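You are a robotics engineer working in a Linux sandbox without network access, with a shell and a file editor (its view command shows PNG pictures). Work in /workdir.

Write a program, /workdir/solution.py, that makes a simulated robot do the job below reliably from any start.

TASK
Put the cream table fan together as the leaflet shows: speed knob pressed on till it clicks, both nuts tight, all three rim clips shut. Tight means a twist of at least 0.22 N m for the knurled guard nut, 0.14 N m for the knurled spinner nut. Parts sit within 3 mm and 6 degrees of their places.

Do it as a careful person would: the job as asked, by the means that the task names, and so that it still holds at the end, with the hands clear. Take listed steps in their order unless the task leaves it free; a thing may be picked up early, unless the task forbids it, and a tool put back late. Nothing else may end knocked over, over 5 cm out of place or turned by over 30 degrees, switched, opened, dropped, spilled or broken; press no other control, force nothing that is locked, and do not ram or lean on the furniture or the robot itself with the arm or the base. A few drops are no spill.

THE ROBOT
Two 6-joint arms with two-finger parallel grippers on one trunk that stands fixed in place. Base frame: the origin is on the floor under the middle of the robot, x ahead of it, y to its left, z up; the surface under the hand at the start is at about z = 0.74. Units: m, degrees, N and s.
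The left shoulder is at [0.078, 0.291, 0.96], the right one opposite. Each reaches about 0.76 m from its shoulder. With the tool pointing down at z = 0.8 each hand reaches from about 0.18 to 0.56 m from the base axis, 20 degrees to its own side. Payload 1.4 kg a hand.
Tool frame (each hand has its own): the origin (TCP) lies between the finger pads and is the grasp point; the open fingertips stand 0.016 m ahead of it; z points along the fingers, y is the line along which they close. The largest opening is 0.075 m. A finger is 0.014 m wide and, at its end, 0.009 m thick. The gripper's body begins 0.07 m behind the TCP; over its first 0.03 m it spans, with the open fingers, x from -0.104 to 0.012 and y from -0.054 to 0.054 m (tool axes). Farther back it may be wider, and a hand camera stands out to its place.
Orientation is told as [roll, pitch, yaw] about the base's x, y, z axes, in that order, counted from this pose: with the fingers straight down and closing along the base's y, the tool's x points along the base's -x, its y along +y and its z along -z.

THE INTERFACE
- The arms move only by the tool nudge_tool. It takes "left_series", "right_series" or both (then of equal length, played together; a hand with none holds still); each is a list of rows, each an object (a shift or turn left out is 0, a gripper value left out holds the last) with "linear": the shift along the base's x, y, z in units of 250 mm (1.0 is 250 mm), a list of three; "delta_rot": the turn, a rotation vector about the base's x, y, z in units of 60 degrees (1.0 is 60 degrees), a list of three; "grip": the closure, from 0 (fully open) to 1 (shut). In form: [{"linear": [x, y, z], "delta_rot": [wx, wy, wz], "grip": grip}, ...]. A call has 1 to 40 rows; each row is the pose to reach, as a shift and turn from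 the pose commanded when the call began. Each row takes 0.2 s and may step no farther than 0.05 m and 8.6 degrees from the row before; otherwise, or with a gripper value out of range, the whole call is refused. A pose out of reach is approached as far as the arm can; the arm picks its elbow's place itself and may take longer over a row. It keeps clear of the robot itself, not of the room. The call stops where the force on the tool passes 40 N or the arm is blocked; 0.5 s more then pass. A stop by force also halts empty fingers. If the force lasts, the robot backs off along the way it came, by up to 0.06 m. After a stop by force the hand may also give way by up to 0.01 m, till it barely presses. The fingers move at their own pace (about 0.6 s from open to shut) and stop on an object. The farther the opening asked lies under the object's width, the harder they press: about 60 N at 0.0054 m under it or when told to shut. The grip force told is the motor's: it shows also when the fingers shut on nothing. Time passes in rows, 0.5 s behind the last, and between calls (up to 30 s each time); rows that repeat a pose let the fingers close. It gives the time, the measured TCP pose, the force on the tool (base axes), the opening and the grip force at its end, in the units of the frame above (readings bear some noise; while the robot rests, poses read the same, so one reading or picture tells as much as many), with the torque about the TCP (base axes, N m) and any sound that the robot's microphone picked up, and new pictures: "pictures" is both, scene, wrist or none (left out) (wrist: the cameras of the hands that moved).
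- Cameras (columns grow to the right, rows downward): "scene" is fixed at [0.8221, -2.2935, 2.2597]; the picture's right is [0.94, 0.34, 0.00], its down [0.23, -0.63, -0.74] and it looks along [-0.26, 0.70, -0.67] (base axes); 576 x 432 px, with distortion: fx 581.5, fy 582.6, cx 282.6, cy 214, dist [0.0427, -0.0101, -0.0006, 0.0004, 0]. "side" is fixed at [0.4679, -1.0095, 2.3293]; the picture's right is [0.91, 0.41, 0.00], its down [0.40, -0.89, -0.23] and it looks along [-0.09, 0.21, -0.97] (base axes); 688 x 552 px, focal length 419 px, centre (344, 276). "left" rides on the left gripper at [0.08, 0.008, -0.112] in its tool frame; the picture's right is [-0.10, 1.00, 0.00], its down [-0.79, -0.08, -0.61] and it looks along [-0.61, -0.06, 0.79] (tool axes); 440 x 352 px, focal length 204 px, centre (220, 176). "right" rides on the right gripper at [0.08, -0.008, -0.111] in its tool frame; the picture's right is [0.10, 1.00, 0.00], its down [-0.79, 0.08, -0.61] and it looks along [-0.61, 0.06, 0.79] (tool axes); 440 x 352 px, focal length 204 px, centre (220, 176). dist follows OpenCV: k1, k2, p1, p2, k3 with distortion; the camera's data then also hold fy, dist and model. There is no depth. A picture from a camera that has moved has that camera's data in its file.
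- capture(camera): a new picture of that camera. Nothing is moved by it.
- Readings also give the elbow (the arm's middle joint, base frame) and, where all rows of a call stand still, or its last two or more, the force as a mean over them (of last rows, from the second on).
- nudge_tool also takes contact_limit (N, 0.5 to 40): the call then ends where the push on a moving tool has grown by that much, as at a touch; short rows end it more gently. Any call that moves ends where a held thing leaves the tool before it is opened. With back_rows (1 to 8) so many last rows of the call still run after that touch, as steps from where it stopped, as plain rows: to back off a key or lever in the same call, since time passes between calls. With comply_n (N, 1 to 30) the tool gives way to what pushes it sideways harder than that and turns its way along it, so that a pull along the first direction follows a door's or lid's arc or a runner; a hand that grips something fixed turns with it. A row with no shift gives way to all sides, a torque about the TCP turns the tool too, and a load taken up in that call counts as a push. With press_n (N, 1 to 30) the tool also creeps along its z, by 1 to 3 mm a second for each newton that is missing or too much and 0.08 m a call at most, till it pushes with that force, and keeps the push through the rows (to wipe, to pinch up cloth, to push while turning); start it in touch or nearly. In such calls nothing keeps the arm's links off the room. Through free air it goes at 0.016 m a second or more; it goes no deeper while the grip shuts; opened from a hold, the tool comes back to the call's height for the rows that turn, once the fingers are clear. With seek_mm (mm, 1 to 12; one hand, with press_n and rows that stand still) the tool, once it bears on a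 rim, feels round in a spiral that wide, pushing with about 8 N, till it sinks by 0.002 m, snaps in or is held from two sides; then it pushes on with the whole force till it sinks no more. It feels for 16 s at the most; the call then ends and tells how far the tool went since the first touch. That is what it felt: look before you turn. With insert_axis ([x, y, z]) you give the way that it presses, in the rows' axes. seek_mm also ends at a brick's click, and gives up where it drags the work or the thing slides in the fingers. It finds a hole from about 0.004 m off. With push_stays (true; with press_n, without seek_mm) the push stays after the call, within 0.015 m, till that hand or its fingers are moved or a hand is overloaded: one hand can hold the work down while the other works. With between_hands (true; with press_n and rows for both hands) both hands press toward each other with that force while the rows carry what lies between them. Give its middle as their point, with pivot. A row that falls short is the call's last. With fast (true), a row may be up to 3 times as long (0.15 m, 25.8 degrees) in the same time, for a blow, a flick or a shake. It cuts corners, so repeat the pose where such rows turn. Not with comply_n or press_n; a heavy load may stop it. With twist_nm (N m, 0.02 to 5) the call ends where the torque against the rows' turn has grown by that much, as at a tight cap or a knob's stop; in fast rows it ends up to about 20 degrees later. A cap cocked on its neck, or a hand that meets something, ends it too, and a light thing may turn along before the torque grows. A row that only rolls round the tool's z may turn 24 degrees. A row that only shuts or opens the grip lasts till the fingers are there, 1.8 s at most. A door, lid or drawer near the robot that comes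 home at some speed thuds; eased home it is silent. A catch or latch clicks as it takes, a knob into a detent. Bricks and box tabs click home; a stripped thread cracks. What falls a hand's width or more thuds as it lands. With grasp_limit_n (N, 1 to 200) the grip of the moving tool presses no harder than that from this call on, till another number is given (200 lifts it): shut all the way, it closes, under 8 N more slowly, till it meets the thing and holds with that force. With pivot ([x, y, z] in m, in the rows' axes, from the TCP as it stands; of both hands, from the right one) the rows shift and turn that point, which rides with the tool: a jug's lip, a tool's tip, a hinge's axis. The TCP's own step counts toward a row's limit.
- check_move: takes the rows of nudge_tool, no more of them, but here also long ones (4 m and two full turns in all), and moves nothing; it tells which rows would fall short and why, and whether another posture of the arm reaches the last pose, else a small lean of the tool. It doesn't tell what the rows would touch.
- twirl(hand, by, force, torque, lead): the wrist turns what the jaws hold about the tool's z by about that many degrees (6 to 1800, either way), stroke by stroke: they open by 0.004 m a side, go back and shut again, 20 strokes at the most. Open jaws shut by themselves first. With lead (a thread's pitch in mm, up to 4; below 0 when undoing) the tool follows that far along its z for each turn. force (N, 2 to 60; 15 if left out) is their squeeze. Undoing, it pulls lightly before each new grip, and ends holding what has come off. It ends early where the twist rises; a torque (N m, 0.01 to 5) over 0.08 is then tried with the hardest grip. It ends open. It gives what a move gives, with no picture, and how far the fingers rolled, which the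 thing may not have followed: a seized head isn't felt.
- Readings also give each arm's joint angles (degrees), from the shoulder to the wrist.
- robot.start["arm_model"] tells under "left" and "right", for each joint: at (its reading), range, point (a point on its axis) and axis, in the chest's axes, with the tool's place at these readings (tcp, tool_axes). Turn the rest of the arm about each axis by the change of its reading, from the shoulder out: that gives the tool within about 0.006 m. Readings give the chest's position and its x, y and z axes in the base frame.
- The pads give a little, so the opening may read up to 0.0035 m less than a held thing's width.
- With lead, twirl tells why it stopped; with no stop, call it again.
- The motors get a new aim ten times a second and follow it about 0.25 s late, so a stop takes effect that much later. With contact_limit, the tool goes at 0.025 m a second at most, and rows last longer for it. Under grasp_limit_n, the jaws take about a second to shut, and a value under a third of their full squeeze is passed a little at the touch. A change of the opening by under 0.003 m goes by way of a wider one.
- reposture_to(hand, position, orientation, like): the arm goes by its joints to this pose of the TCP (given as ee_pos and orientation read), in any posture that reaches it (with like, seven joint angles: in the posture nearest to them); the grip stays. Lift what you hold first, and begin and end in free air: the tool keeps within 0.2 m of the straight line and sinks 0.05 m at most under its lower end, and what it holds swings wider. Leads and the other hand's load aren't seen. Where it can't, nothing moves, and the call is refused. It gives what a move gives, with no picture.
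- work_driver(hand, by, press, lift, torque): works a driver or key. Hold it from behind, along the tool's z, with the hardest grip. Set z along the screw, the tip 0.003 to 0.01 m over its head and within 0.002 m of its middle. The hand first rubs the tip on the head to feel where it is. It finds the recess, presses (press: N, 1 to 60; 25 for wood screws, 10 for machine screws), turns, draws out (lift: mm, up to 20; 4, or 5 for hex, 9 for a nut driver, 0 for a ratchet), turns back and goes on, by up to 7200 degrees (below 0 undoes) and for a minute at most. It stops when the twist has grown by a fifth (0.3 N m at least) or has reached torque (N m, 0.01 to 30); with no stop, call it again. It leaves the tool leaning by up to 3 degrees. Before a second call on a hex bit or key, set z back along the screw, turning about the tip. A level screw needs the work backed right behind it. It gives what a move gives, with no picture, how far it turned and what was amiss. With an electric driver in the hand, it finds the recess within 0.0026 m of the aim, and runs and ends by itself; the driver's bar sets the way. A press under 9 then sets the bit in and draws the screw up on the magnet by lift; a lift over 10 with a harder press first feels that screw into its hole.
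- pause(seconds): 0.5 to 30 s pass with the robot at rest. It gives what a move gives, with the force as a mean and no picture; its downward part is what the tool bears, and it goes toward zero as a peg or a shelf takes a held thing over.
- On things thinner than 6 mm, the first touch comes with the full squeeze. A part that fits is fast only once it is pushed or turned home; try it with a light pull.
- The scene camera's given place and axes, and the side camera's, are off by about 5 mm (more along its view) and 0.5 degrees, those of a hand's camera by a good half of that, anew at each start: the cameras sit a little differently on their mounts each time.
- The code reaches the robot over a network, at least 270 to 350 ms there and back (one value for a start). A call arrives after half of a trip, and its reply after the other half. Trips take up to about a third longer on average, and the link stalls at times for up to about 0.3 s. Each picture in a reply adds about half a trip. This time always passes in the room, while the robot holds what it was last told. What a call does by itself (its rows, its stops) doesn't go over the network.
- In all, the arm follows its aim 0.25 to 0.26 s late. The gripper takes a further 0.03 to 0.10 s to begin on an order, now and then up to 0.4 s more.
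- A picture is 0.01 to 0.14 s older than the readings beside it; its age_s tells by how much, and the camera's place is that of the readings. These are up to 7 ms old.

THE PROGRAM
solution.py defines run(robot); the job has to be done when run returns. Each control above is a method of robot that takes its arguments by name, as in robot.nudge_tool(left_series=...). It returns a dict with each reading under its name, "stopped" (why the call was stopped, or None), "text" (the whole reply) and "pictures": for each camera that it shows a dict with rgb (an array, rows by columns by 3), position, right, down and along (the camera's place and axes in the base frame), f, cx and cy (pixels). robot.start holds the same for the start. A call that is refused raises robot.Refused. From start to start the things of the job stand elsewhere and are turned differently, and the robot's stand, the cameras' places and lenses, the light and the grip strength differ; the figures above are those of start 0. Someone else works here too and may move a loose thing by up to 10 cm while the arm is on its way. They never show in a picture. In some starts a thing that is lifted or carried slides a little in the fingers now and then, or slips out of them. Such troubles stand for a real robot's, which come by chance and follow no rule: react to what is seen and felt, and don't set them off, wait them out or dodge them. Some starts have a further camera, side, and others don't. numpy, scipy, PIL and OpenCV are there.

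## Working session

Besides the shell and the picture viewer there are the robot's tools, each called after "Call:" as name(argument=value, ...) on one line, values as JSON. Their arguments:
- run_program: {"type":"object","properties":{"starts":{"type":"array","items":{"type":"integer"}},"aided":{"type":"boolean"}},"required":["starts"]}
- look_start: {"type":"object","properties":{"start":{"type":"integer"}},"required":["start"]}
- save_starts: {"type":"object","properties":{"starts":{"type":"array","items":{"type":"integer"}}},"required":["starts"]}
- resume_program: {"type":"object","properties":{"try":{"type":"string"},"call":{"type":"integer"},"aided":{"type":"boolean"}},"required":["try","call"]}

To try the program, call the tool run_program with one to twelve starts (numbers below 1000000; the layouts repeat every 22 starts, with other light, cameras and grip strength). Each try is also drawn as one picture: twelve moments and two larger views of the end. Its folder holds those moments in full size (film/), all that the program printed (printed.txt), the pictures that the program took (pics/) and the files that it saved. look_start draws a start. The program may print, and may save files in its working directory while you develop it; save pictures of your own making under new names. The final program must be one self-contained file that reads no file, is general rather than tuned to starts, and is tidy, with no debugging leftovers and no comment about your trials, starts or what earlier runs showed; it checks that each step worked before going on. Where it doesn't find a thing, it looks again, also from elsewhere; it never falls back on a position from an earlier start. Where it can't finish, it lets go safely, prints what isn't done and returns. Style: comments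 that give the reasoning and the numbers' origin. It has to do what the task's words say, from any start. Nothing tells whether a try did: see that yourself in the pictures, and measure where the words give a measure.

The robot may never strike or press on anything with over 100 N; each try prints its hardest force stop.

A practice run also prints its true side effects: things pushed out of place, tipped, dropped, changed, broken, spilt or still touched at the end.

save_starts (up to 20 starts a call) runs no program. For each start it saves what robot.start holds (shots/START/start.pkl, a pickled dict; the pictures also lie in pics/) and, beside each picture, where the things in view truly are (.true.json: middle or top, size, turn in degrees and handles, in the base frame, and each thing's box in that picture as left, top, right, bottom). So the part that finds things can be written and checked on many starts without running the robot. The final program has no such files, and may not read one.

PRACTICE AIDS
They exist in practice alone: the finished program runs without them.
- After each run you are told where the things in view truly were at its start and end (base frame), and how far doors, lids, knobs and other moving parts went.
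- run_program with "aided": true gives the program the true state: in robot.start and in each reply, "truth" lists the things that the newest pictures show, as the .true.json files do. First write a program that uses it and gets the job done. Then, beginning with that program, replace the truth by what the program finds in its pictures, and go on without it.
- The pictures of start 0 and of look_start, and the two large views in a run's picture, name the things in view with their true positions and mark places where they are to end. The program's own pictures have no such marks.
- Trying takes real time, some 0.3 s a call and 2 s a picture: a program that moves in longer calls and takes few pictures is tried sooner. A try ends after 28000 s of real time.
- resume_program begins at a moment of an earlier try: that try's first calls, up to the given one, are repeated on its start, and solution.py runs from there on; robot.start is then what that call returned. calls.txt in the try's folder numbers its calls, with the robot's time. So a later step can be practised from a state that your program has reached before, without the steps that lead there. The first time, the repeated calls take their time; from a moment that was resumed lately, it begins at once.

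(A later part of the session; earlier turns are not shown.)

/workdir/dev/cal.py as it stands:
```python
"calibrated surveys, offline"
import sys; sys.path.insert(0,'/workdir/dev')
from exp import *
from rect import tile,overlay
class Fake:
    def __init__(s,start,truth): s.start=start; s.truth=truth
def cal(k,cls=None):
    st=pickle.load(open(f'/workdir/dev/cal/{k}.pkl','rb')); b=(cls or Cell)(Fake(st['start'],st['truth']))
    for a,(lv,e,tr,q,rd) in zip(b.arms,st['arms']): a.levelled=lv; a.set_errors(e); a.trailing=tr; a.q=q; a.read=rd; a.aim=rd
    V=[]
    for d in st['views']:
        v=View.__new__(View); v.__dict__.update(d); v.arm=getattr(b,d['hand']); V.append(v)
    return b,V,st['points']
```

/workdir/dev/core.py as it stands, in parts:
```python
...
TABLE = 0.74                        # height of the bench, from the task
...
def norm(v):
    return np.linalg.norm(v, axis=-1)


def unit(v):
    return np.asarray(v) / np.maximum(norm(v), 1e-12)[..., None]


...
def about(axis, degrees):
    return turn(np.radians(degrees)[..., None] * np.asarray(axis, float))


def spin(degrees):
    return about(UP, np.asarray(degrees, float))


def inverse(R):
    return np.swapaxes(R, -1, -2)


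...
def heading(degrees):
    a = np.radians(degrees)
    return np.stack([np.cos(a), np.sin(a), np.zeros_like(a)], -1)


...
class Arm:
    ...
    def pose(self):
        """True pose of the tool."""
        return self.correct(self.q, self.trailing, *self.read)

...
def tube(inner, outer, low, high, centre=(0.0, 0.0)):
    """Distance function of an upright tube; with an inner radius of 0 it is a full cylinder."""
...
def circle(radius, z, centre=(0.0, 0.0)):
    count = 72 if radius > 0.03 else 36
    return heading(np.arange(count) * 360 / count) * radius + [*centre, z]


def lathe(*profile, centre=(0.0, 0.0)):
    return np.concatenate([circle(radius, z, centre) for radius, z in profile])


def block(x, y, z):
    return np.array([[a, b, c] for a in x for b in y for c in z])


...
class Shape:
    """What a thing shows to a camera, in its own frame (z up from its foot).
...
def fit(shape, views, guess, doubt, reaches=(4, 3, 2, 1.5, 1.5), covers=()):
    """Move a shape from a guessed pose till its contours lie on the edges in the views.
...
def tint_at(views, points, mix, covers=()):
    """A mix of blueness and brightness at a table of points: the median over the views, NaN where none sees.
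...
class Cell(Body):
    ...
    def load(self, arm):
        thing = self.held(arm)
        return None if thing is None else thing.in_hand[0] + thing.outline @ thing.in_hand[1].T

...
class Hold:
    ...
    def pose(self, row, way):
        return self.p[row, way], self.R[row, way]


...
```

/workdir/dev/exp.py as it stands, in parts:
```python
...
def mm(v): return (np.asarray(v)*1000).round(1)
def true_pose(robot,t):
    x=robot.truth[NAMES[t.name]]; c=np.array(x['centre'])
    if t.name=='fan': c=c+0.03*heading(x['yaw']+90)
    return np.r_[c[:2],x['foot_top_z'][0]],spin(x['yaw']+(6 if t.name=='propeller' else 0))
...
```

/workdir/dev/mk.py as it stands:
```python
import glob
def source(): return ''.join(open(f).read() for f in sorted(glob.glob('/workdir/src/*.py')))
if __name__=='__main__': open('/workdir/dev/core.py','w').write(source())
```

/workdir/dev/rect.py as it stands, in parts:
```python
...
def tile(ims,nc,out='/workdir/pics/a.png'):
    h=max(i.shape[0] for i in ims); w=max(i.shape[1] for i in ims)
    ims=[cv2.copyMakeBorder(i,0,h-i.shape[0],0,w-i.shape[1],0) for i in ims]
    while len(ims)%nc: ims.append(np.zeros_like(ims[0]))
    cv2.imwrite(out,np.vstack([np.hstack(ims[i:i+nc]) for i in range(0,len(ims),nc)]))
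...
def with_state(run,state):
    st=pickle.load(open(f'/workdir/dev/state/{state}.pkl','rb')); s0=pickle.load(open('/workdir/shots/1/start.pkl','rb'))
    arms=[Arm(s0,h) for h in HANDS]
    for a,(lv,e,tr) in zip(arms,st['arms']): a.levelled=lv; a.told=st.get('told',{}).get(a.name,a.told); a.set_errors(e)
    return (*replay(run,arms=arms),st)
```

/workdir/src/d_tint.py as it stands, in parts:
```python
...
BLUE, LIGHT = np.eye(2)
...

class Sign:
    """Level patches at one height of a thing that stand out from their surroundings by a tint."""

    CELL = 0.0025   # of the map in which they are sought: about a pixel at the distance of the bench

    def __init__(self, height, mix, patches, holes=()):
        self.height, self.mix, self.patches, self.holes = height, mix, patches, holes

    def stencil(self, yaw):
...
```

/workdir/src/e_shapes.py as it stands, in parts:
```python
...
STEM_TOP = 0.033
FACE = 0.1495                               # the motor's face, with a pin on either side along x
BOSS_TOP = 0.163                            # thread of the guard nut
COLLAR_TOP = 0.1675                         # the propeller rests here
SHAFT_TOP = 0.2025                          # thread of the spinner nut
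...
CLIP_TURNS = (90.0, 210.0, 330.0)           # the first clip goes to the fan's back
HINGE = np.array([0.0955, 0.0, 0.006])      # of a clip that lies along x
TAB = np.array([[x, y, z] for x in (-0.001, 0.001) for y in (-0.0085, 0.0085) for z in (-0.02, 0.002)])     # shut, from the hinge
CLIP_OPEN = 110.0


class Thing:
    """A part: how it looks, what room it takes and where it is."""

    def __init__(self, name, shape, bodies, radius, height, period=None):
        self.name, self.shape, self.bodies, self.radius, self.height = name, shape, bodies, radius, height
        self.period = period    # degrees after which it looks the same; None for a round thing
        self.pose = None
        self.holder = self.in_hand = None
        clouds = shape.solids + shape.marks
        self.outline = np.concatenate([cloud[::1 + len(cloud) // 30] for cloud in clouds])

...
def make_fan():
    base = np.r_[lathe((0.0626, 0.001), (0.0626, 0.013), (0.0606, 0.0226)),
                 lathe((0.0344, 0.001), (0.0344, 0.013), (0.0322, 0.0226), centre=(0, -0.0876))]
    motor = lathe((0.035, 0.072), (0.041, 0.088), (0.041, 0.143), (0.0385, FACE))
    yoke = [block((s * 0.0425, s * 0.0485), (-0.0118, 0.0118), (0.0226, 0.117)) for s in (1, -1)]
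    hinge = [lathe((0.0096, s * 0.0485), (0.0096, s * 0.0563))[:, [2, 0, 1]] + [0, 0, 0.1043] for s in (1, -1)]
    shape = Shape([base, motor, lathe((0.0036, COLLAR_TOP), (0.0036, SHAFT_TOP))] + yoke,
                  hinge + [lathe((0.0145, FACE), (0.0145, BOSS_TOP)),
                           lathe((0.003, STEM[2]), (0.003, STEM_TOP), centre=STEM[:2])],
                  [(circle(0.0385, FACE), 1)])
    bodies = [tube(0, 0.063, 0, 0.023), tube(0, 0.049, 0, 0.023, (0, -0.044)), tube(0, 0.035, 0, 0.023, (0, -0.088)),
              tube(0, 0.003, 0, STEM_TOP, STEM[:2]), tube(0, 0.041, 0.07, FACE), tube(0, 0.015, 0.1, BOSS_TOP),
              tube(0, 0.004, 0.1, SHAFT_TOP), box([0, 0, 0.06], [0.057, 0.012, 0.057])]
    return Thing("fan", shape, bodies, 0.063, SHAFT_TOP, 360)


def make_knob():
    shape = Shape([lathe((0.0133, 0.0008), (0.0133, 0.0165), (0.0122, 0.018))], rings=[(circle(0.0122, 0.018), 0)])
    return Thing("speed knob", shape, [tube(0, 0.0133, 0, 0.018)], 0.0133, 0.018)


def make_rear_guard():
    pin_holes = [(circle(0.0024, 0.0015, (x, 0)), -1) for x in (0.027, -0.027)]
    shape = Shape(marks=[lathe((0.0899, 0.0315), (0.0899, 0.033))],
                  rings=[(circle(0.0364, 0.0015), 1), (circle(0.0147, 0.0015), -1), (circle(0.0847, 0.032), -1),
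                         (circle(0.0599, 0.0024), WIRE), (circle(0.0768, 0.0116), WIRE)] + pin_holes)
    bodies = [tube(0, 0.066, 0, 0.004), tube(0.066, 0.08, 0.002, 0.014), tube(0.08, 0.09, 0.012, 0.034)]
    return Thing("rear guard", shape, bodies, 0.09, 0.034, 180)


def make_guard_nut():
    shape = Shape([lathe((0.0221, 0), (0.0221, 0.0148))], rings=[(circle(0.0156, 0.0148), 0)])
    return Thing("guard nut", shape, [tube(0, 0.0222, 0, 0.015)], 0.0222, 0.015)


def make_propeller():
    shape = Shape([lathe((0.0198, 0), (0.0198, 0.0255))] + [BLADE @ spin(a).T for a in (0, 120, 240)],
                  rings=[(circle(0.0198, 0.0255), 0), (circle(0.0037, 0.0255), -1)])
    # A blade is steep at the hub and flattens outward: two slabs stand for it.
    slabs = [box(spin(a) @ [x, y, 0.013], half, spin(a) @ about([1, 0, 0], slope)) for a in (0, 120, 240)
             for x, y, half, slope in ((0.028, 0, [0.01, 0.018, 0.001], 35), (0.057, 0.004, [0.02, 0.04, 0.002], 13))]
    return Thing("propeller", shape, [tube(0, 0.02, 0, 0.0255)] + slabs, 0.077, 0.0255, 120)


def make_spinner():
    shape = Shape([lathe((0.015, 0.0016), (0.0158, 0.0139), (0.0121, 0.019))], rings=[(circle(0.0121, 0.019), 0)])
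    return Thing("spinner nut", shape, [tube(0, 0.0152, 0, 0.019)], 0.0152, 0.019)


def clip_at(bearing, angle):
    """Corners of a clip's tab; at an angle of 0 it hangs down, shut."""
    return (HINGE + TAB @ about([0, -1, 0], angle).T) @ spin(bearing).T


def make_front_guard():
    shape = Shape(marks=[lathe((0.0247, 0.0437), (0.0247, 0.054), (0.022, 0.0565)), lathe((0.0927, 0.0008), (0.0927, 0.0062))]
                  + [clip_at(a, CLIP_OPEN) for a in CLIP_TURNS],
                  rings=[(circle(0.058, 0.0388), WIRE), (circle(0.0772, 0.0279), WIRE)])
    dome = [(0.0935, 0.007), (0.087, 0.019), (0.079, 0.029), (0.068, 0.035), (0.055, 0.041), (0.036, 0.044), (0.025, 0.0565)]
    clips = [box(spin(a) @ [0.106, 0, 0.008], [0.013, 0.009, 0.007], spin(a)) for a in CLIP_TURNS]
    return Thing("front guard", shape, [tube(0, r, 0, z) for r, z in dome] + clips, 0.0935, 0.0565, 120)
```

View /workdir/runs/025_start1/film.png

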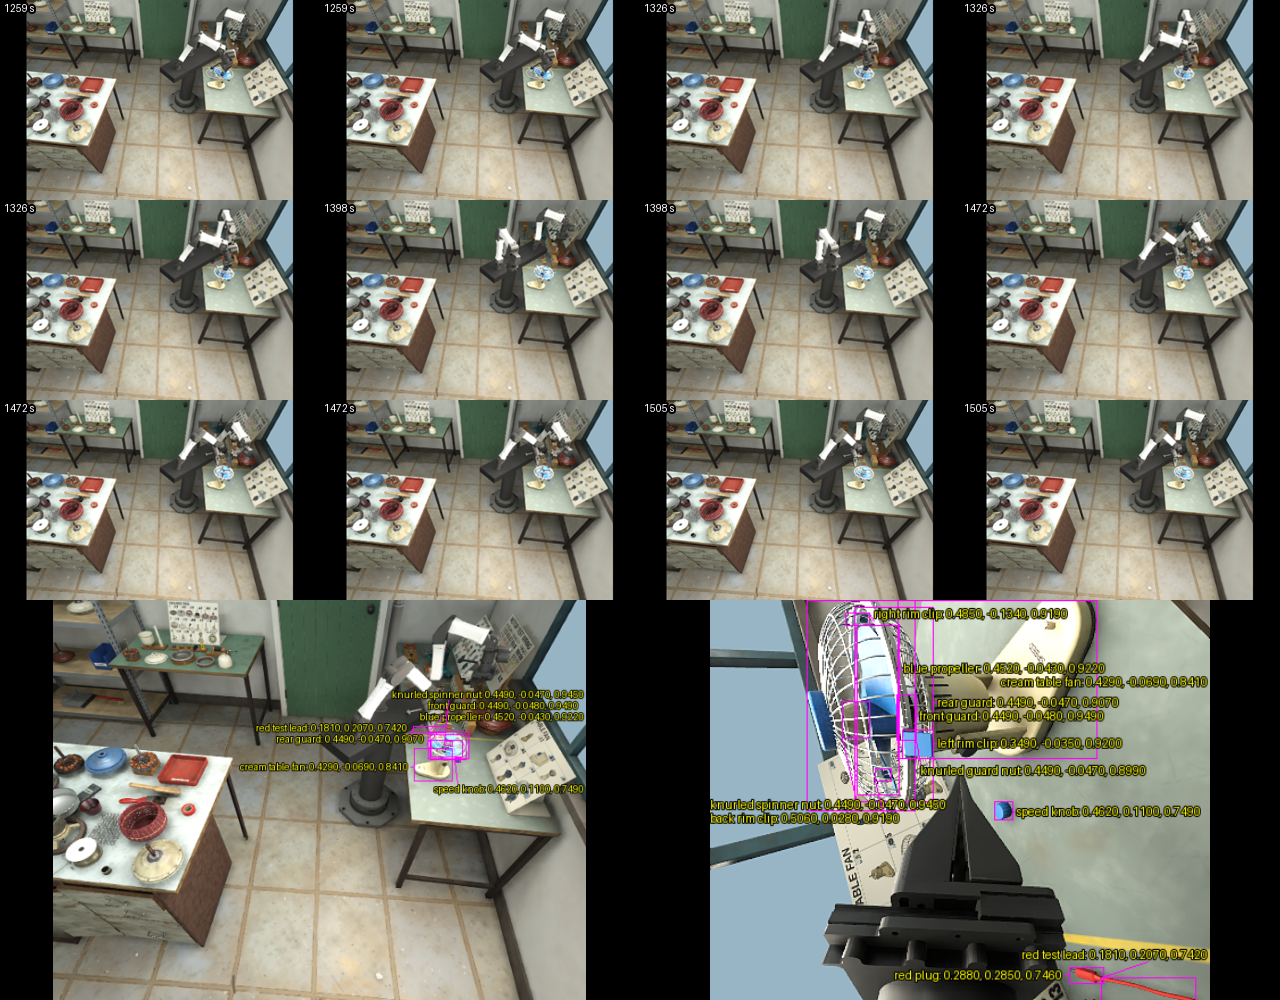

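```bash
cd /workdir && df -h /workdir | tail -1; du -sh runs; cat > /tmp/g1.py <<'E'
import sys; sys.path.insert(0,'/workdir/dev')
from cal import *
ims=[]
for k in (44,47,50,53):
    b,V,P=cal(k)
    for t,h,r,mix in ((b.rear,0.0015,0.045,LIGHT),(b.front,0.01,0.125,BLUE)):
        tp=true_pose(b.robot,t)
        f=fit(t.shape,V,tp,np.r_[.01,.01,.01,0,0,0],reaches=(7,5,4,3,2,1.5))
        x,y=np.meshgrid(np.linspace(-r,r,250),np.linspace(r,-r,250))
        im=tint_at(V,f.p+np.stack([x,y,0*x+h],-1)@f.R.T,mix)
        print(k,t.name,np.nanpercentile(im,[1,10,50,90,99]).round(2))
        lo,hi=np.nanpercentile(im,[0.5,99.5]); ims.append(cv2.cvtColor(np.clip(np.nan_to_num((im-lo)/(hi-lo))*255,0,255).astype('u1'),cv2.COLOR_GRAY2BGR))
tile(ims,4)
E
python3 /tmp/g1.py
```

```text
/dev/vda        252G  2.8G   79G   4% /
1008M	runs
44 rear guard [5.22 5.27 5.39 5.55 5.56]
44 front guard [-0.57 -0.06  0.04  0.06  0.65]
47 rear guard [5.15 5.28 5.4  5.5  5.5 ]
47 front guard [-0.15  0.    0.02  0.03  0.32]
50 rear guard [5.11 5.19 5.34 5.51 5.51]
50 front guard [-0.57 -0.    0.08  0.11  0.75]
53 rear guard [5.28 5.34 5.46 5.56 5.56]
53 front guard [-0.53 -0.11 -0.05  0.01  0.72]
```

View /workdir/pics/a.png

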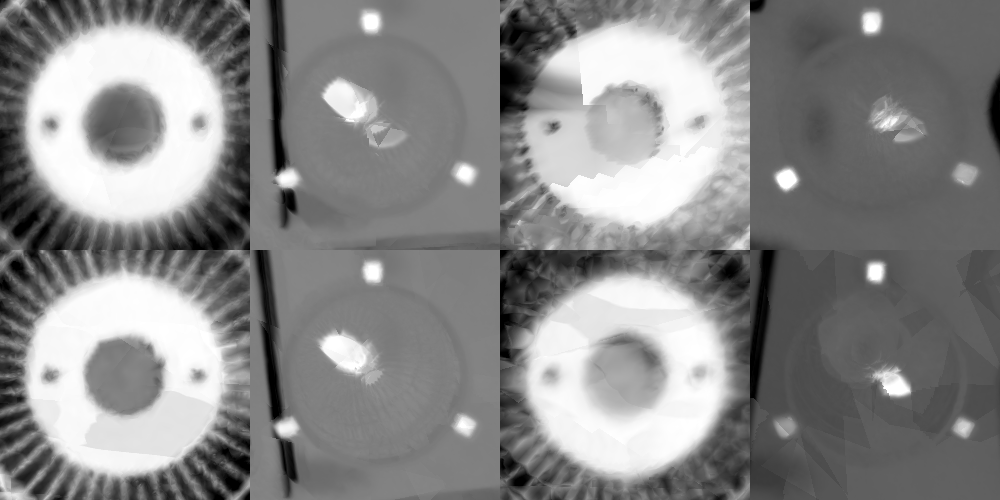

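```bash
cd /workdir && cp -r src /tmp/src_v0 && python3 - <<'E'
import re
p='src/e_shapes.py'; s=open(p).read()
s=s.replace('''    def __init__(self, name, shape, bodies, radius, height, period=None):
        self.name, self.shape, self.bodies, self.radius, self.height = name, shape, bodies, radius, height
        self.period = period    # degrees after which it looks the same; None for a round thing
        self.pose = None
''','''    def __init__(self, name, shape, sign, bodies, radius, height, period=None, turn_in=None):
        self.name, self.shape, self.sign, self.bodies = name, shape, sign, bodies
        self.radius, self.height = radius, height
        self.period = period    # degrees after which it looks the same; None for a round thing
        self.turn_in = turn_in  # tells the turn of a thing whose outline does not
        self.pose = None
''')
s=s.replace('''    return Thing("fan", shape, bodies, 0.063, SHAFT_TOP, 360)''','''    sign = Sign(0.02, 0.3 * LIGHT - BLUE, [base])
    return Thing("fan", shape, sign, bodies, 0.063, SHAFT_TOP, 360)''')
s=s.replace('''    return Thing("speed knob", shape, [tube''','''    return Thing("speed knob", shape, Sign(0.014, BLUE, shape.solids), [tube''')
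s=s.replace('''def make_rear_guard():
    pin_holes = [(circle(0.0024, 0.0015, (x, 0)), -1) for x in (0.027, -0.027)]''','''def pin_holes_turn(views, pose, turns, covers):
    """By which of the turns the rear guard lies off a pose: its two pin holes are darker than the plate round them."""
    spots = np.r_[circle(0.0012, 0.0015, (PIN, 0))[::6], circle(0.005, 0.0015, (PIN, 0))[::6]]
    points = pose[0] + spots @ inverse(pose[1] @ spin(np.r_[turns, turns + 180]))
    light = np.array([tint_at([view], points, LIGHT, covers) for view in views])
    dark = np.clip(np.nan_to_num(light[..., 6:].mean(2) - light[..., :6].mean(2)), -0.2, 0.2)
    return summit(turns, dark.reshape(-1, len(turns)).sum(0))


def make_rear_guard():
    pin_holes = [(circle(0.0024, 0.0015, (x, 0)), -1) for x in (PIN, -PIN)]''')
s=s.replace('''    return Thing("rear guard", shape, bodies, 0.09, 0.034, 180)''','''    sign = Sign(0.0015, LIGHT, [circle(0.0364, 0)], holes=[circle(0.0147, 0)])
    return Thing("rear guard", shape, sign, bodies, 0.09, 0.034, 180, pin_holes_turn)''')
s=s.replace('''    return Thing("guard nut", shape, [tube''','''    return Thing("guard nut", shape, Sign(0.012, -LIGHT, shape.solids), [tube''')
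s=s.replace('''    return Thing("propeller", shape, [tube''','''    return Thing("propeller", shape, Sign(0.015, BLUE, shape.solids), [tube''')
s=s.replace('''    return Thing("spinner nut", shape, [tube(0, 0.0152, 0, 0.019)], 0.0152, 0.019)''','''    sign = Sign(0.015, 0.5 * LIGHT - BLUE, [circle(0.015, 0)])
    return Thing("spinner nut", shape, sign, [tube(0, 0.0152, 0, 0.019)], 0.0152, 0.019)''')
i=s.index('def clip_at'); j=s.index('def make_front_guard')
s=s[:i]+'''def tab_marks(views, pose, bearings, angles, covers):
    """Blue pixels less other pixels that a clip's tab would cover, for each bearing on the guard and each angle.

    At an angle of 0 the tab hangs down from its hinge, shut."""
    across, along = np.meshgrid(np.linspace(-0.0075, 0.0075, 7), np.linspace(-0.019, 0.001, 8))
    tab = np.c_[0 * across.ravel(), across.ravel(), along.ravel()]
    frames = pose[1] @ spin(bearings)[:, None]
    R = frames @ about([0, -1, 0], np.asarray(angles, float))
    points = (pose[0] + frames @ HINGE)[:, :, None] + tab @ inverse(R)
    marks = np.zeros(R.shape[:2])
    for view in views:
        # The bench and the wires have a blueness of -0.1 to 0.1, the tabs of 0.3 (in glare) to 0.8.
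        blue = np.clip((tint_at([view], points.reshape(-1, len(tab), 3), BLUE, covers) - 0.24) / 0.1, -1, 1)
        sight = points.mean(2) - view.p
        area = 0.017 * (0.022 * np.abs((unit(sight) * R[..., 0]).sum(-1)) + 0.002) * (view.f / norm(sight)) ** 2
        marks += area * np.nan_to_num(blue).mean(1).reshape(marks.shape)
    return marks


def tabs_turn(views, pose, turns, covers):
    """By which of the turns the front guard lies off a pose: its clips are blue, whether open or shut."""
    marks = [tab_marks(views, pose, turns + clip, CLIP_ANGLES, covers).max(1) for clip in CLIP_TURNS]
    return summit(turns, np.maximum(marks, 0).sum(0))


'''+s[j:]
s=s.replace('''    shape = Shape(marks=[lathe((0.0247, 0.0437), (0.0247, 0.054), (0.022, 0.0565)), lathe((0.0927, 0.0008), (0.0927, 0.0062))]
                  + [clip_at(a, CLIP_OPEN) for a in CLIP_TURNS],
''','''    shape = Shape(marks=[lathe((0.0247, 0.0437), (0.0247, 0.054), (0.022, 0.0565)), lathe((0.0927, 0.0008), (0.0927, 0.0062))],
''')
s=s.replace('''    return Thing("front guard", shape, [tube(0, r, 0, z) for r, z in dome] + clips, 0.0935, 0.0565, 120)''','''    sign = Sign(0.0565, BLUE, [circle(0.0235, 0)])
    guard = Thing("front guard", shape, sign, [tube(0, r, 0, z) for r, z in dome] + clips, 0.0935, 0.0565, 120, tabs_turn)
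    tab_ends = [block([0.115], (-0.009, 0.009), (0.004, 0.014)) @ spin(a).T for a in CLIP_TURNS]
    guard.outline = np.concatenate([guard.outline] + tab_ends)
    return guard''')
s=s.replace('''TAB = np.array([[x, y, z] for x in (-0.001, 0.001) for y in (-0.0085, 0.0085) for z in (-0.02, 0.002)])     # shut, from the hinge
CLIP_OPEN = 110.0
''','''CLIP_ANGLES = np.array([0.0, 25, 40, 55, 70, 85, 100, 110])     # from under 25 degrees a clip snaps shut
''')
s=s.replace('''FACE = 0.1495                               # the motor's face, with a pin on either side along x
''','''FACE = 0.1495                               # the motor's face
PIN = 0.027                                 # a pin stands so far to either side on the face, along x
''')
open(p,'w').write(s)
p='src/d_tint.py'; s=open(p).read()
s=s.replace('''class Sign:''','''def summit(places, marks):
    """The middle of the highest peak in a series of marks; None where there is no peak."""
    best = marks.argmax()
    if marks[best] <= max(np.median(marks), 0):
        return None
    weight = np.maximum(marks - (marks[best] + np.median(marks)) / 2, 0) * (np.abs(places - places[best]) < 7)
    return float(weight @ places / weight.sum())


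class Sign:''')
open(p,'w').write(s)
E
python3 dev/mk.py && cat > /tmp/g2.py <<'E'
import sys; sys.path.insert(0,'/workdir/dev')
from cal import *
from rect import *
for k in range(44,55):
    b,V,P=cal(k); out=[]
    for t in (b.rear,b.front):
        tp=true_pose(b.robot,t); t0=time.time()
        f=fit(t.shape,V,tp,np.r_[.01,.01,.01,0,0,0],reaches=(7,5,4,3,2,1.5))
        a=t.turn_in(V,f.pose,np.arange(-t.period/2,t.period/2,1.),[])
        out.append('%s %.2f %.1f (%.1fs)'%(t.name,f.support,a,time.time()-t0))
    print(k,out)
L,arms,V,st=with_state('025_start1','f1')
g=make_front_guard(); pose=st['things'][6][0]; pose[0][2]=TABLE+.181
CN={90.:'back rim clip',210.:'left rim clip',330.:'right rim clip'}; T=dict(st['truth'])
for v in V:
    for x in L[v.k][2].get('truth') or []: T[x['name']]=x
    f=fit(g.shape,[v],pose,np.r_[.002,.002,.001,.5,.5,0],(4,3,2,1.5))
    cov=[f.p+lathe((0.078,-0.012),(0.078,0.014))]
    a=tabs_turn([v],f.pose,np.arange(-15,15.1,1.),cov); P=(f.p,f.R@spin(a or 0)); o=''
    for c in CLIP_TURNS:
        e=P[1]@heading(c); s=unit(v.p-P[0]-0.0955*e)
        if s@e>0:
            m=tab_marks([v],P,[c],CLIP_ANGLES,cov)[0]; o+=' | %d true %s out %.2f up %.2f: %s'%(c,T.get(CN[c],{}).get('now'),s@e,s[2],m.round().astype(int))
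    print(v.k,v.arm.name,round(f.support,2),mm(f.p-pose[0]),'yaw',a and round(f.yaw+a,1),T['front guard']['yaw'],o)
E
python3 /tmp/g2.py
```

```text
44 ['rear guard 0.76 0.5 (0.9s)', 'front guard 0.82 2.0 (1.0s)']
45 ['rear guard 0.71 -1.8 (0.9s)', 'front guard 0.83 -1.8 (0.9s)']
46 ['rear guard 0.81 1.9 (0.9s)', 'front guard 0.89 1.8 (0.9s)']
47 ['rear guard 0.63 2.0 (0.8s)', 'front guard 0.82 1.7 (1.0s)']
48 ['rear guard 0.77 -0.5 (1.1s)', 'front guard 0.91 -0.6 (1.0s)']
49 ['rear guard 0.82 -1.1 (0.9s)', 'front guard 0.90 -1.4 (1.0s)']
50 ['rear guard 0.81 0.4 (0.8s)', 'front guard 0.90 1.0 (0.9s)']
51 ['rear guard 0.78 -1.5 (0.8s)', 'front guard 0.89 -1.3 (0.9s)']
52 ['rear guard 0.66 -0.6 (0.8s)', 'front guard 0.33 2.3 (0.9s)']
53 ['rear guard 0.72 0.2 (0.8s)', 'front guard 0.86 -0.6 (0.9s)']
54 ['rear guard 0.76 -0.8 (0.8s)', 'front guard 0.90 -1.0 (1.0s)']
4 left 0.73 [-1.1  0.1 -1. ] yaw -43.9 -43.0  | 210 true 109.9 out 0.35 up 0.45: [-83 -98 -67  -9  26  50  92 112]
5 right 0.77 [-0.6 -1.7  0.8] yaw -47.0 -43.0  | 330 true 109.9 out 0.77 up 0.32: [-215 -249 -245 -216 -147  -44   -8    1]
10 left 0.76 [-1.  -0.1 -0.8] yaw -44.9 -43.0  | 210 true 109.9 out 0.34 up 0.45: [-73 -76 -40  17  63  66 108 114]
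13 left 0.72 [-0.9  0.1 -1. ] yaw -44.6 -43.0  | 210 true 109.9 out 0.34 up 0.45: [-74 -77 -44  12  57  60 100 105]
16 left 0.76 [-0.8  0.2 -0.9] yaw -45.1 -43.0  | 210 true 109.9 out 0.33 up 0.44: [-66 -64 -32  27  59  72 105 103]
20 left 0.78 [-0.9  0.2 -0.8] yaw -45.3 -43.0  | 210 true 109.9 out 0.33 up 0.44: [-64 -52 -27  29  62  76 105 110]
23 left 0.74 [-0.9 -0.1 -1.1] yaw -45.3 -43.0  | 210 true 109.9 out 0.34 up 0.44: [-70 -60 -39   8  50  65  91 114]
24 left 0.76 [-1.  -0.1 -1.1] yaw -45.3 -43.0  | 210 true 109.9 out 0.34 up 0.44: [-68 -58 -35  10  54  67  94 115]
25 right 0.76 [-1.4 -2.   0.6] yaw None -43.0  | 330 true 0.2 out 0.72 up -0.03: [0 0 0 0 0 0 0 0]
27 left 0.72 [-1.1 -0.2 -1.2] yaw -45.3 -43.0  | 210 true 109.9 out 0.34 up 0.44: [-68 -57 -36  10  54  68  95 114]
28 right 0.75 [-0.9 -1.5  0.7] yaw None -43.0  | 330 true 0.2 out 0.78 up -0.03: [-32   0   0   0   0   0   0   0]
34 left 0.74 [0.4 2.6 0.3] yaw -52.0 -43.0  | 90 true 109.9 out 0.41 up 0.21: [137 131 100   3 -51 -47 -32   9]
35 right 0.73 [-0.8  1.   0. ] yaw -47.7 -43.0  | 210 true 109.9 out 0.27 up 0.49: [0 0 0 0 0 0 0 0]
41 right 0.72 [-0.7  0.9 -0. ] yaw -47.1 -43.0  | 210 true 109.9 out 0.26 up 0.49: [0 0 0 0 0 0 0 0]
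44 right 0.75 [-0.7  1.1 -0.1] yaw -46.1 -43.0  | 210 true 109.9 out 0.24 up 0.49: [0 0 0 0 0 0 0 0]
47 right 0.75 [-1.3  0.9 -0.1] yaw -30.2 -42.0  | 90 true 29.7 out 0.02 up 0.43: [-29 -75 -84 -90 -57  10  43  36]
51 right 0.75 [-1.1  0.3  0. ] yaw None -41.0  | 210 true 109.9 out 0.21 up 0.48: [0 0 0 0 0 0 0 0]
54 right 0.74 [-1.2  0.2 -0. ] yaw -46.4 -41.0  | 210 true 109.9 out 0.25 up 0.48: [0 0 0 0 0 0 0 0]
55 left 0.59 [ 0.5  2.8 -0.6] yaw None -41.0  | 90 true -0.0 out 0.51 up -0.21: [0 0 0 0 0 0 0 0]
56 right 0.75 [-1.2  0.2  0.1] yaw -46.2 -41.0  | 210 true 109.9 out 0.24 up 0.48: [0 0 0 0 0 0 0 0]
58 left 0.6 [-0.6  2.7 -0. ] yaw None -40.0  | 90 true 0.0 out 0.63 up -0.16: [ -79 -172 -159 -105  -41  -70 -130 -172]
59 right 0.76 [-1.   0.1  0. ] yaw None -40.0  | 210 true 109.9 out 0.21 up 0.47: [0 0 0 0 0 0 0 0]
65 left 0.76 [-1.2  1.4  0.9] yaw -35.2 -40.0  | 90 true 0.0 out 0.33 up 0.28: [ -7  -9 -13 -13 -12 -10  -8  -4]
66 right 0.77 [-2.4 -0.4 -0.8] yaw -40.9 -40.0  | 210 true 109.9 out 0.72 up 0.62: [ -78 -184 -183 -174  -58  -40   78   99]
73 left 0.75 [-1.1  1.5  0.9] yaw -37.9 -40.0  | 90 true 0.0 out 0.28 up 0.27: [0 0 0 0 0 0 0 0]
76 left 0.76 [-1.   1.2  1. ] yaw -39.4 -40.0  | 90 true 0.0 out 0.25 up 0.27: [0 0 0 0 0 0 0 0]
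79 left 0.75 [-1.1  1.2  1. ] yaw -41.7 -40.0  | 90 true 0.0 out 0.21 up 0.27: [0 0 0 0 0 0 0 0]
83 left 0.76 [-0.9  1.1  0.9] yaw -39.6 -40.0  | 90 true 0.0 out 0.25 up 0.27: [0 0 0 0 0 0 0 0]
86 left 0.75 [-1.   1.3  1. ] yaw -41.0 -40.0  | 90 true 0.0 out 0.22 up 0.27: [0 0 0 0 0 0 0 0]
90 left 0.75 [-0.3  1.3  1.2] yaw -40.4 -39.0  | 90 true 0.0 out 0.23 up 0.27: [0 0 0 0 0 0 0 0]
91 right 0.71 [-1.5 -2.2 -0.5] yaw -41.5 -39.0  | 210 true 41.4 out 0.81 up 0.39: [80 62 31 29  0  0  0  0]
93 left 0.74 [-0.7  1.3  1. ] yaw -39.2 -37.0  | 90 true 0.0 out 0.25 up 0.27: [0 0 0 0 0 0 0 0]
94 right 0.77 [-1.7 -1.3 -0.3] yaw -37.8 -37.0  | 210 true 41.7 out 0.91 up 0.32: [-10  12  33 160  57   0   0   0]
```

```bash
cd /workdir && cat > /tmp/g3.py <<'E'
import sys; sys.path.insert(0,'/workdir/dev')
from cal import *
from rect import *
L,arms,V,st=with_state('025_start1','f1')
ims=[]
for v in V:
    if v.k in (4,5,28,34,47,58,65,66,91):
        im=np.ascontiguousarray(v.rgb[::-1,::-1,::-1]); cv2.putText(im,str(v.k),(3,14),0,.5,(0,0,255),1); ims.append(im)
tile(ims,3)
E
python3 /tmp/g3.py
```

```text
(no output)
```

View /workdir/pics/a.png

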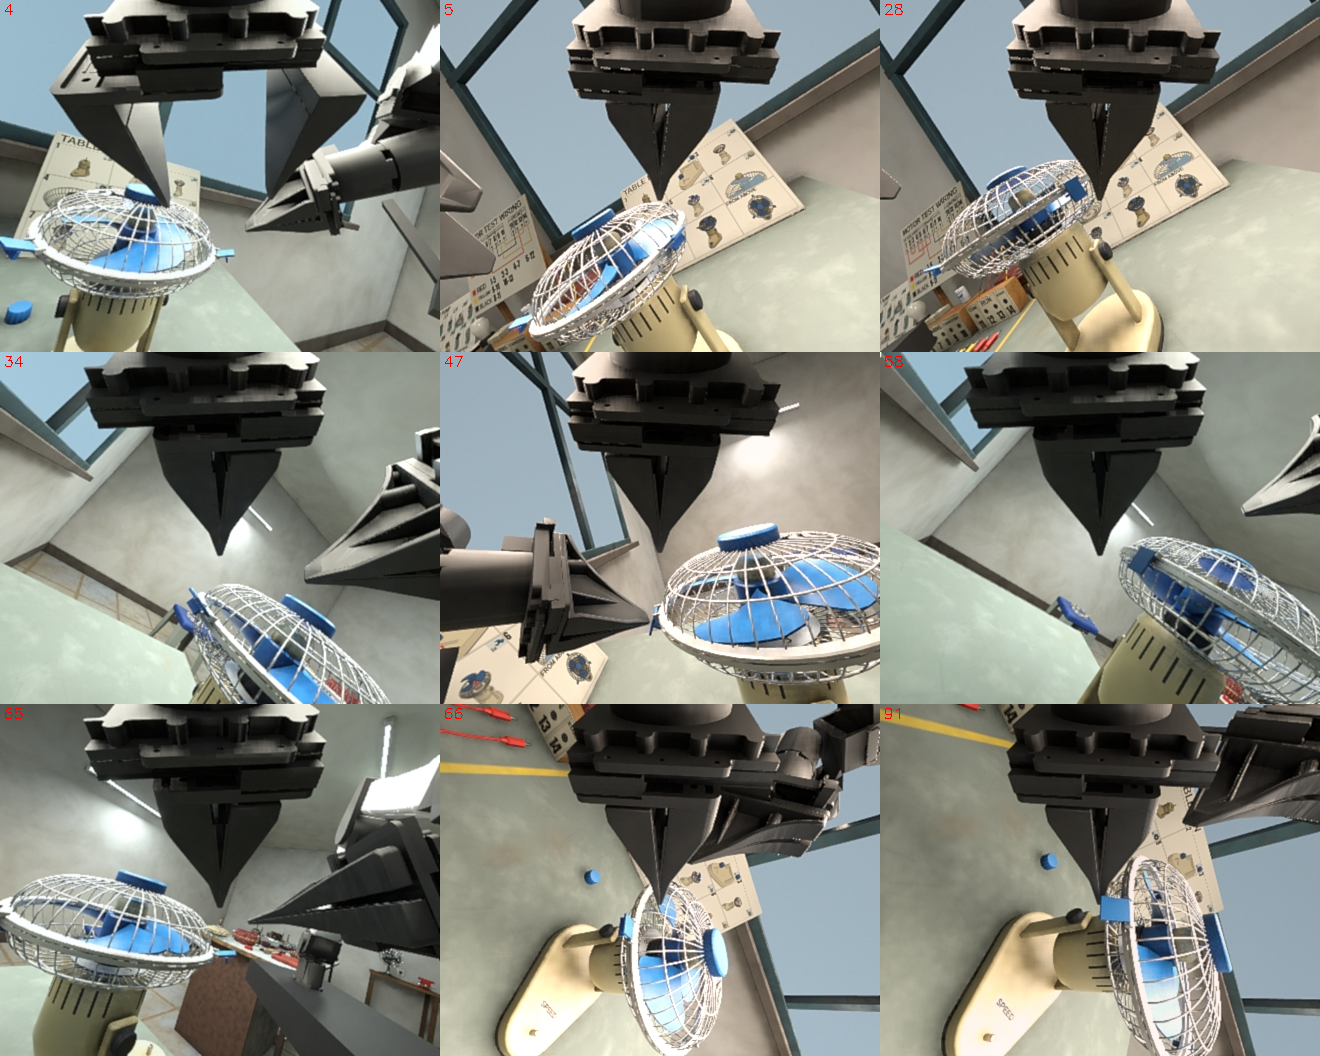

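```bash
cd /workdir && python3 - <<'E'
import pickle
L=pickle.load(open('runs/009_start1/log.pkl','rb'))
for n,k,r in L:
    if 'heard' in r['text']: print(n,{a:b for a,b in k.items() if 'series' not in a},[x for x in r.keys()]); print(r['text']); print(r.get('heard'))
seen=set()
import glob
for f in sorted(glob.glob('runs/0[12]*_start1/log.pkl')):
    for n,k,r in pickle.load(open(f,'rb')):
        s=r.get('stopped')
        if s and s[:25] not in seen: seen.add(s[:25]); print(f,s)
E
grep -n "turned\|nut " runs/020_start1/printed.txt | tail -30 | cut -c1-220; tail -12 runs/023_start1/printed.txt | cut -c1-250
```

```text
nudge_tool {'press_n': 15, 'seek_mm': 4, 'insert_axis': [0, 0, -1]} ['stopped', 'text', 'clock', 'left_ee_pos', 'left_orientation', 'left_wrist_force', 'left_mean force', 'left_torque', 'left_grip_width', 'left_grasp_force', 'left_joint angles', 'left_elbow', 'right_ee_pos', 'right_orientation', 'right_wrist_force', 'right_mean force', 'right_torque', 'right_grip_width', 'right_grasp_force', 'right_joint angles', 'right_elbow', "right joints allow a turn about the tool's z of", 'the right tool went since the first touch', 'chest position', 'chest axes', 'heard', 'stopped in row 10 (right hand)', 'truth', 'pictures']
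clock: 152.5
left_ee_pos: [0.3023, -0.0533, 0.8628]
left_orientation: [24.3, -48.5, -73.4]
left_wrist_force: [0.6, -0.3, 0.6]
left_mean force: [0.13, 0.08, 0.27]
left_torque: [-0.03, -0.03, 0.02]
left_grip_width: 0.0751
left_grasp_force: 0.0
left_joint angles: [62.4, 14.9, 0.0, 132.0, -18.0, 105.9, -7.6]
left_elbow: [0.0979, 0.2234, 1.2149]
right_ee_pos: [0.3768, -0.1149, 0.7903]
right_orientation: [0.8, -38.3, 37.3]
right_wrist_force: [1.5, -0.2, -1.2]
right_mean force: [-3.34, -2.83, 8.05]
right_torque: [0.13, 0.15, 0.02]
right_grip_width: 0.0252
right_grasp_force: 60.1
right_joint angles: [28.3, 18.7, 0.0, 138.8, -15.4, 83.6, -7.1]
right_elbow: [0.1536, -0.2502, 1.2116]
right joints allow a turn about the tool's z of: [130.0, -50.0]
the right tool went since the first touch: [-0.0009, -0.0008, -0.0096]
chest position: [0.0001, 0.0001, 0.9598]
chest axes: [[1.0, 0.0, -0.0001], [0.0, 1.0, 0.0], [0.0001, 0.0, 1.0]]
heard: snap
stopped in row 10 (right hand): it sank and bears again, or is held from two sides; the commanded pose is now the measured one
snap
runs/010_start1/log.pkl stopped in row 10 (right hand): it sank and bears again, or is held from two sides; the commanded pose is now the measured one
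runs/019_start1/log.pkl stopped in row 5 (right hand): the held thing left the tool; the commanded pose is now the measured one
runs/019_start1/log.pkl stopped in row 6 (right hand): the held thing left the tool; the commanded pose is now the measured one
runs/019_start1/log.pkl stopped in row 1 (right hand): the held thing left the tool; the commanded pose is now the measured one
runs/019_start1/log.pkl stopped in row 3 (right hand): the held thing left the tool; the commanded pose is now the measured one
runs/020_start1/log.pkl stopped in row 17 (right hand): the torque grew by the amount asked; the commanded pose is now the measured one
15:nut [  0.2   0.3 153.5] ([0.449, -0.047, 0.902], -79.0, 0, [0.895, 0.91]) ([0.429, -0.069, 0.841], -42.0, 0)
16:turned -49.9 p [442.8 -55.2 913.2] F [1.2 0.5 0.4] T [ 0.1  -0.03  0.06] w 42.9 None 
18: refit guard nut [0.2 0.2 0. ] yaw -0.0 tilt 0.2 0.9 162 [0.4 0.2 0.4]
19:nut [  0.2   0.2 153.1] ([0.449, -0.047, 0.902], -180.0, 0, [0.895, 0.91]) ([0.429, -0.069, 0.841], -42.0, 0)
20:turned -49.6 p [441.8 -53.9 916.2] F [-1.4 -1.2  0.6] T [ 0.25 -0.04  0.  ] w 44.1 None 
22: refit guard nut [ 0.2  0.3 -0.4] yaw -0.0 tilt 0.2 0.82 147 [0.4 0.2 0.4]
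23:nut [  0.2   0.3 152.8] ([0.449, -0.047, 0.902], 82.0, 0, [0.894, 0.909]) ([0.429, -0.069, 0.841], -42.0, 0)
24:turned -49.6 p [443.2 -54.6 916.1] F [-0.3 -1.6 -0.6] T [ 0.17 -0.03  0.06] w 44.7 None 
26: refit guard nut [ 0.1  0.2 -0.6] yaw 0.0 tilt 0.3 0.8 148 [0.4 0.2 0.4]
27:nut [  0.1   0.2 152.5] ([0.449, -0.047, 0.901], -18.0, 0, [0.894, 0.909]) ([0.429, -0.069, 0.841], -42.0, 0)
28:turned -49.9 p [442.6 -54.4 917.1] F [-0.4 -1.6  0.1] T [ 0.24 -0.13  0.05] w 43.0 None 
30: refit guard nut [ 0.2  0.2 -0.2] yaw 0.0 tilt 0.2 0.86 159 [0.4 0.2 0.4]
31:nut [  0.2   0.2 152.1] ([0.449, -0.047, 0.901], -119.0, 0, [0.894, 0.909]) ([0.429, -0.069, 0.841], -42.0, 0)
32:turned -50.2 p [443.  -54.7 910.9] F [-1.  -1.4  0.3] T [ 0.24 -0.01  0.  ] w 44.0 None 
34: refit guard nut [ 0.2  0.4 -0.1] yaw -0.0 tilt 0.1 0.79 143 [0.4 0.2 0.4]
35:nut [  0.2   0.4 151.9] ([0.449, -0.047, 0.901], 143.0, 0, [0.893, 0.908]) ([0.429, -0.069, 0.841], -42.0, 0)
36:turned -49.5 p [443.  -54.9 913.7] F [-0.9 -0.9  0. ] T [ 0.18 -0.09  0.02] w 44.2 None 
38: refit guard nut [ 0.1  0.3 -0.5] yaw 0.0 tilt 0.4 0.79 142 [0.4 0.2 0.4]
39:nut [  0.1   0.3 151.5] ([0.449, -0.047, 0.9], 43.0, 0, [0.893, 0.908]) ([0.429, -0.069, 0.841], -42.0, 0)
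40:turned -49.8 p [443.5 -54.2 913.6] F [-3.7 -4.1  0. ] T [ 0.29 -0.17  0.07] w 43.2 None 
42: refit guard nut [ 0.2  0.2 -0.7] yaw 0.0 tilt 0.2 0.86 159 [0.4 0.2 0.4]
43:nut [  0.2   0.2 151.1] ([0.449, -0.047, 0.9], -59.0, 0, [0.893, 0.908]) ([0.429, -0.069, 0.841], -42.0, 0)
44:turned -49.9 p [443.7 -55.4 912.7] F [-0.6 -1.8 -0.1] T [0.05 0.02 0.05] w 44.0 None 
46: refit guard nut [ 0.2  0.2 -0.2] yaw -0.0 tilt 0.3 0.83 153 [0.4 0.2 0.4]
47:nut [  0.2   0.2 150.8] ([0.449, -0.047, 0.9], -157.0, 0, [0.892, 0.907]) ([0.429, -0.069, 0.841], -42.0, 0)
48:turned -23.3 p [443.2 -55.7 912.7] F [ 0.7 -0.2 -0.8] T [ 0.09  0.06 -0.04] w 44.3 stopped in row 17 (right hand): the torque grew by the amount asked; the commanded pose is now the measured one stopped in row 17 (rig
50: refit guard nut [ 0.1 -0.1  0. ] yaw -0.0 tilt 0.6 0.8 148 [0.4 0.2 0.4]
51:nut [  0.1  -0.1 150.7] ([0.449, -0.047, 0.899], 130.0, 0, [0.892, 0.907]) ([0.429, -0.069, 0.841], -42.0, 0)
67: refit guard nut [ 0.2 -0.1 -0.1] yaw -0.0 tilt 0.3 0.79 140 [0.4 0.3 0.4]
68:nut [  0.2  -0.1 150.8] ([0.448, -0.047, 0.899], 88.0, 0, [0.892, 0.907]) ([0.424, -0.064, 0.841], -54.0, 0)
 head [ 0.1 -0.  -0.1] -44.2 0.7 283
 refit spinner nut [ 0.  -0.1 -0.3] yaw -0.0 tilt 0.8 0.94 119 [0.5 0.2 0.2]
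nut 18 [  0.   -0.1 193. ] ([0.449, -0.047, 0.945], 59.0, 0, [0.936, 0.955]) ([0.429, -0.069, 0.841], -43.0, 0) 84.0
turned -49.8 p [439.  -53.5 954.8] F [-0.2 -0.5  0.1] T [-0.04  0.04  0.04] w 30.3 None 
 head [ 0.  -0.1  0.3] -44.1 0.7 290
 refit spinner nut [-0.  -0.3 -0.1] yaw -0.0 tilt 0.7 0.95 121 [0.5 0.2 0.2]
nut 19 [ -0.   -0.3 192.6] ([0.449, -0.047, 0.945], -42.0, 0, [0.935, 0.954]) ([0.429, -0.069, 0.841], -43.0, 0) 84.0
turned 31.7 p [442.4 -59.7 955.8] F [-0.1 -0.1 -0.7] T [ 0.02  0.11 -0.02] w 30.6 stopped in row 5 (right hand): the torque grew by the amount asked; the commanded pose is now the measured one stopped in row 5 (right hand): the torque grew by the amo
 head [-0.3 -1.2 -0.1] -44.1 0.69 281
 refit spinner nut [ 0.2 -0.1 -0. ] yaw -0.0 tilt 1.0 0.96 128 [0.3 0.4 0.2]
nut 20 [  0.2  -0.1 192.6] ([0.449, -0.047, 0.945], -60.0, 0, [0.935, 0.954]) ([0.429, -0.069, 0.841], -43.0, 0) 84.0
saved sp1 after 183 calls of this run
```

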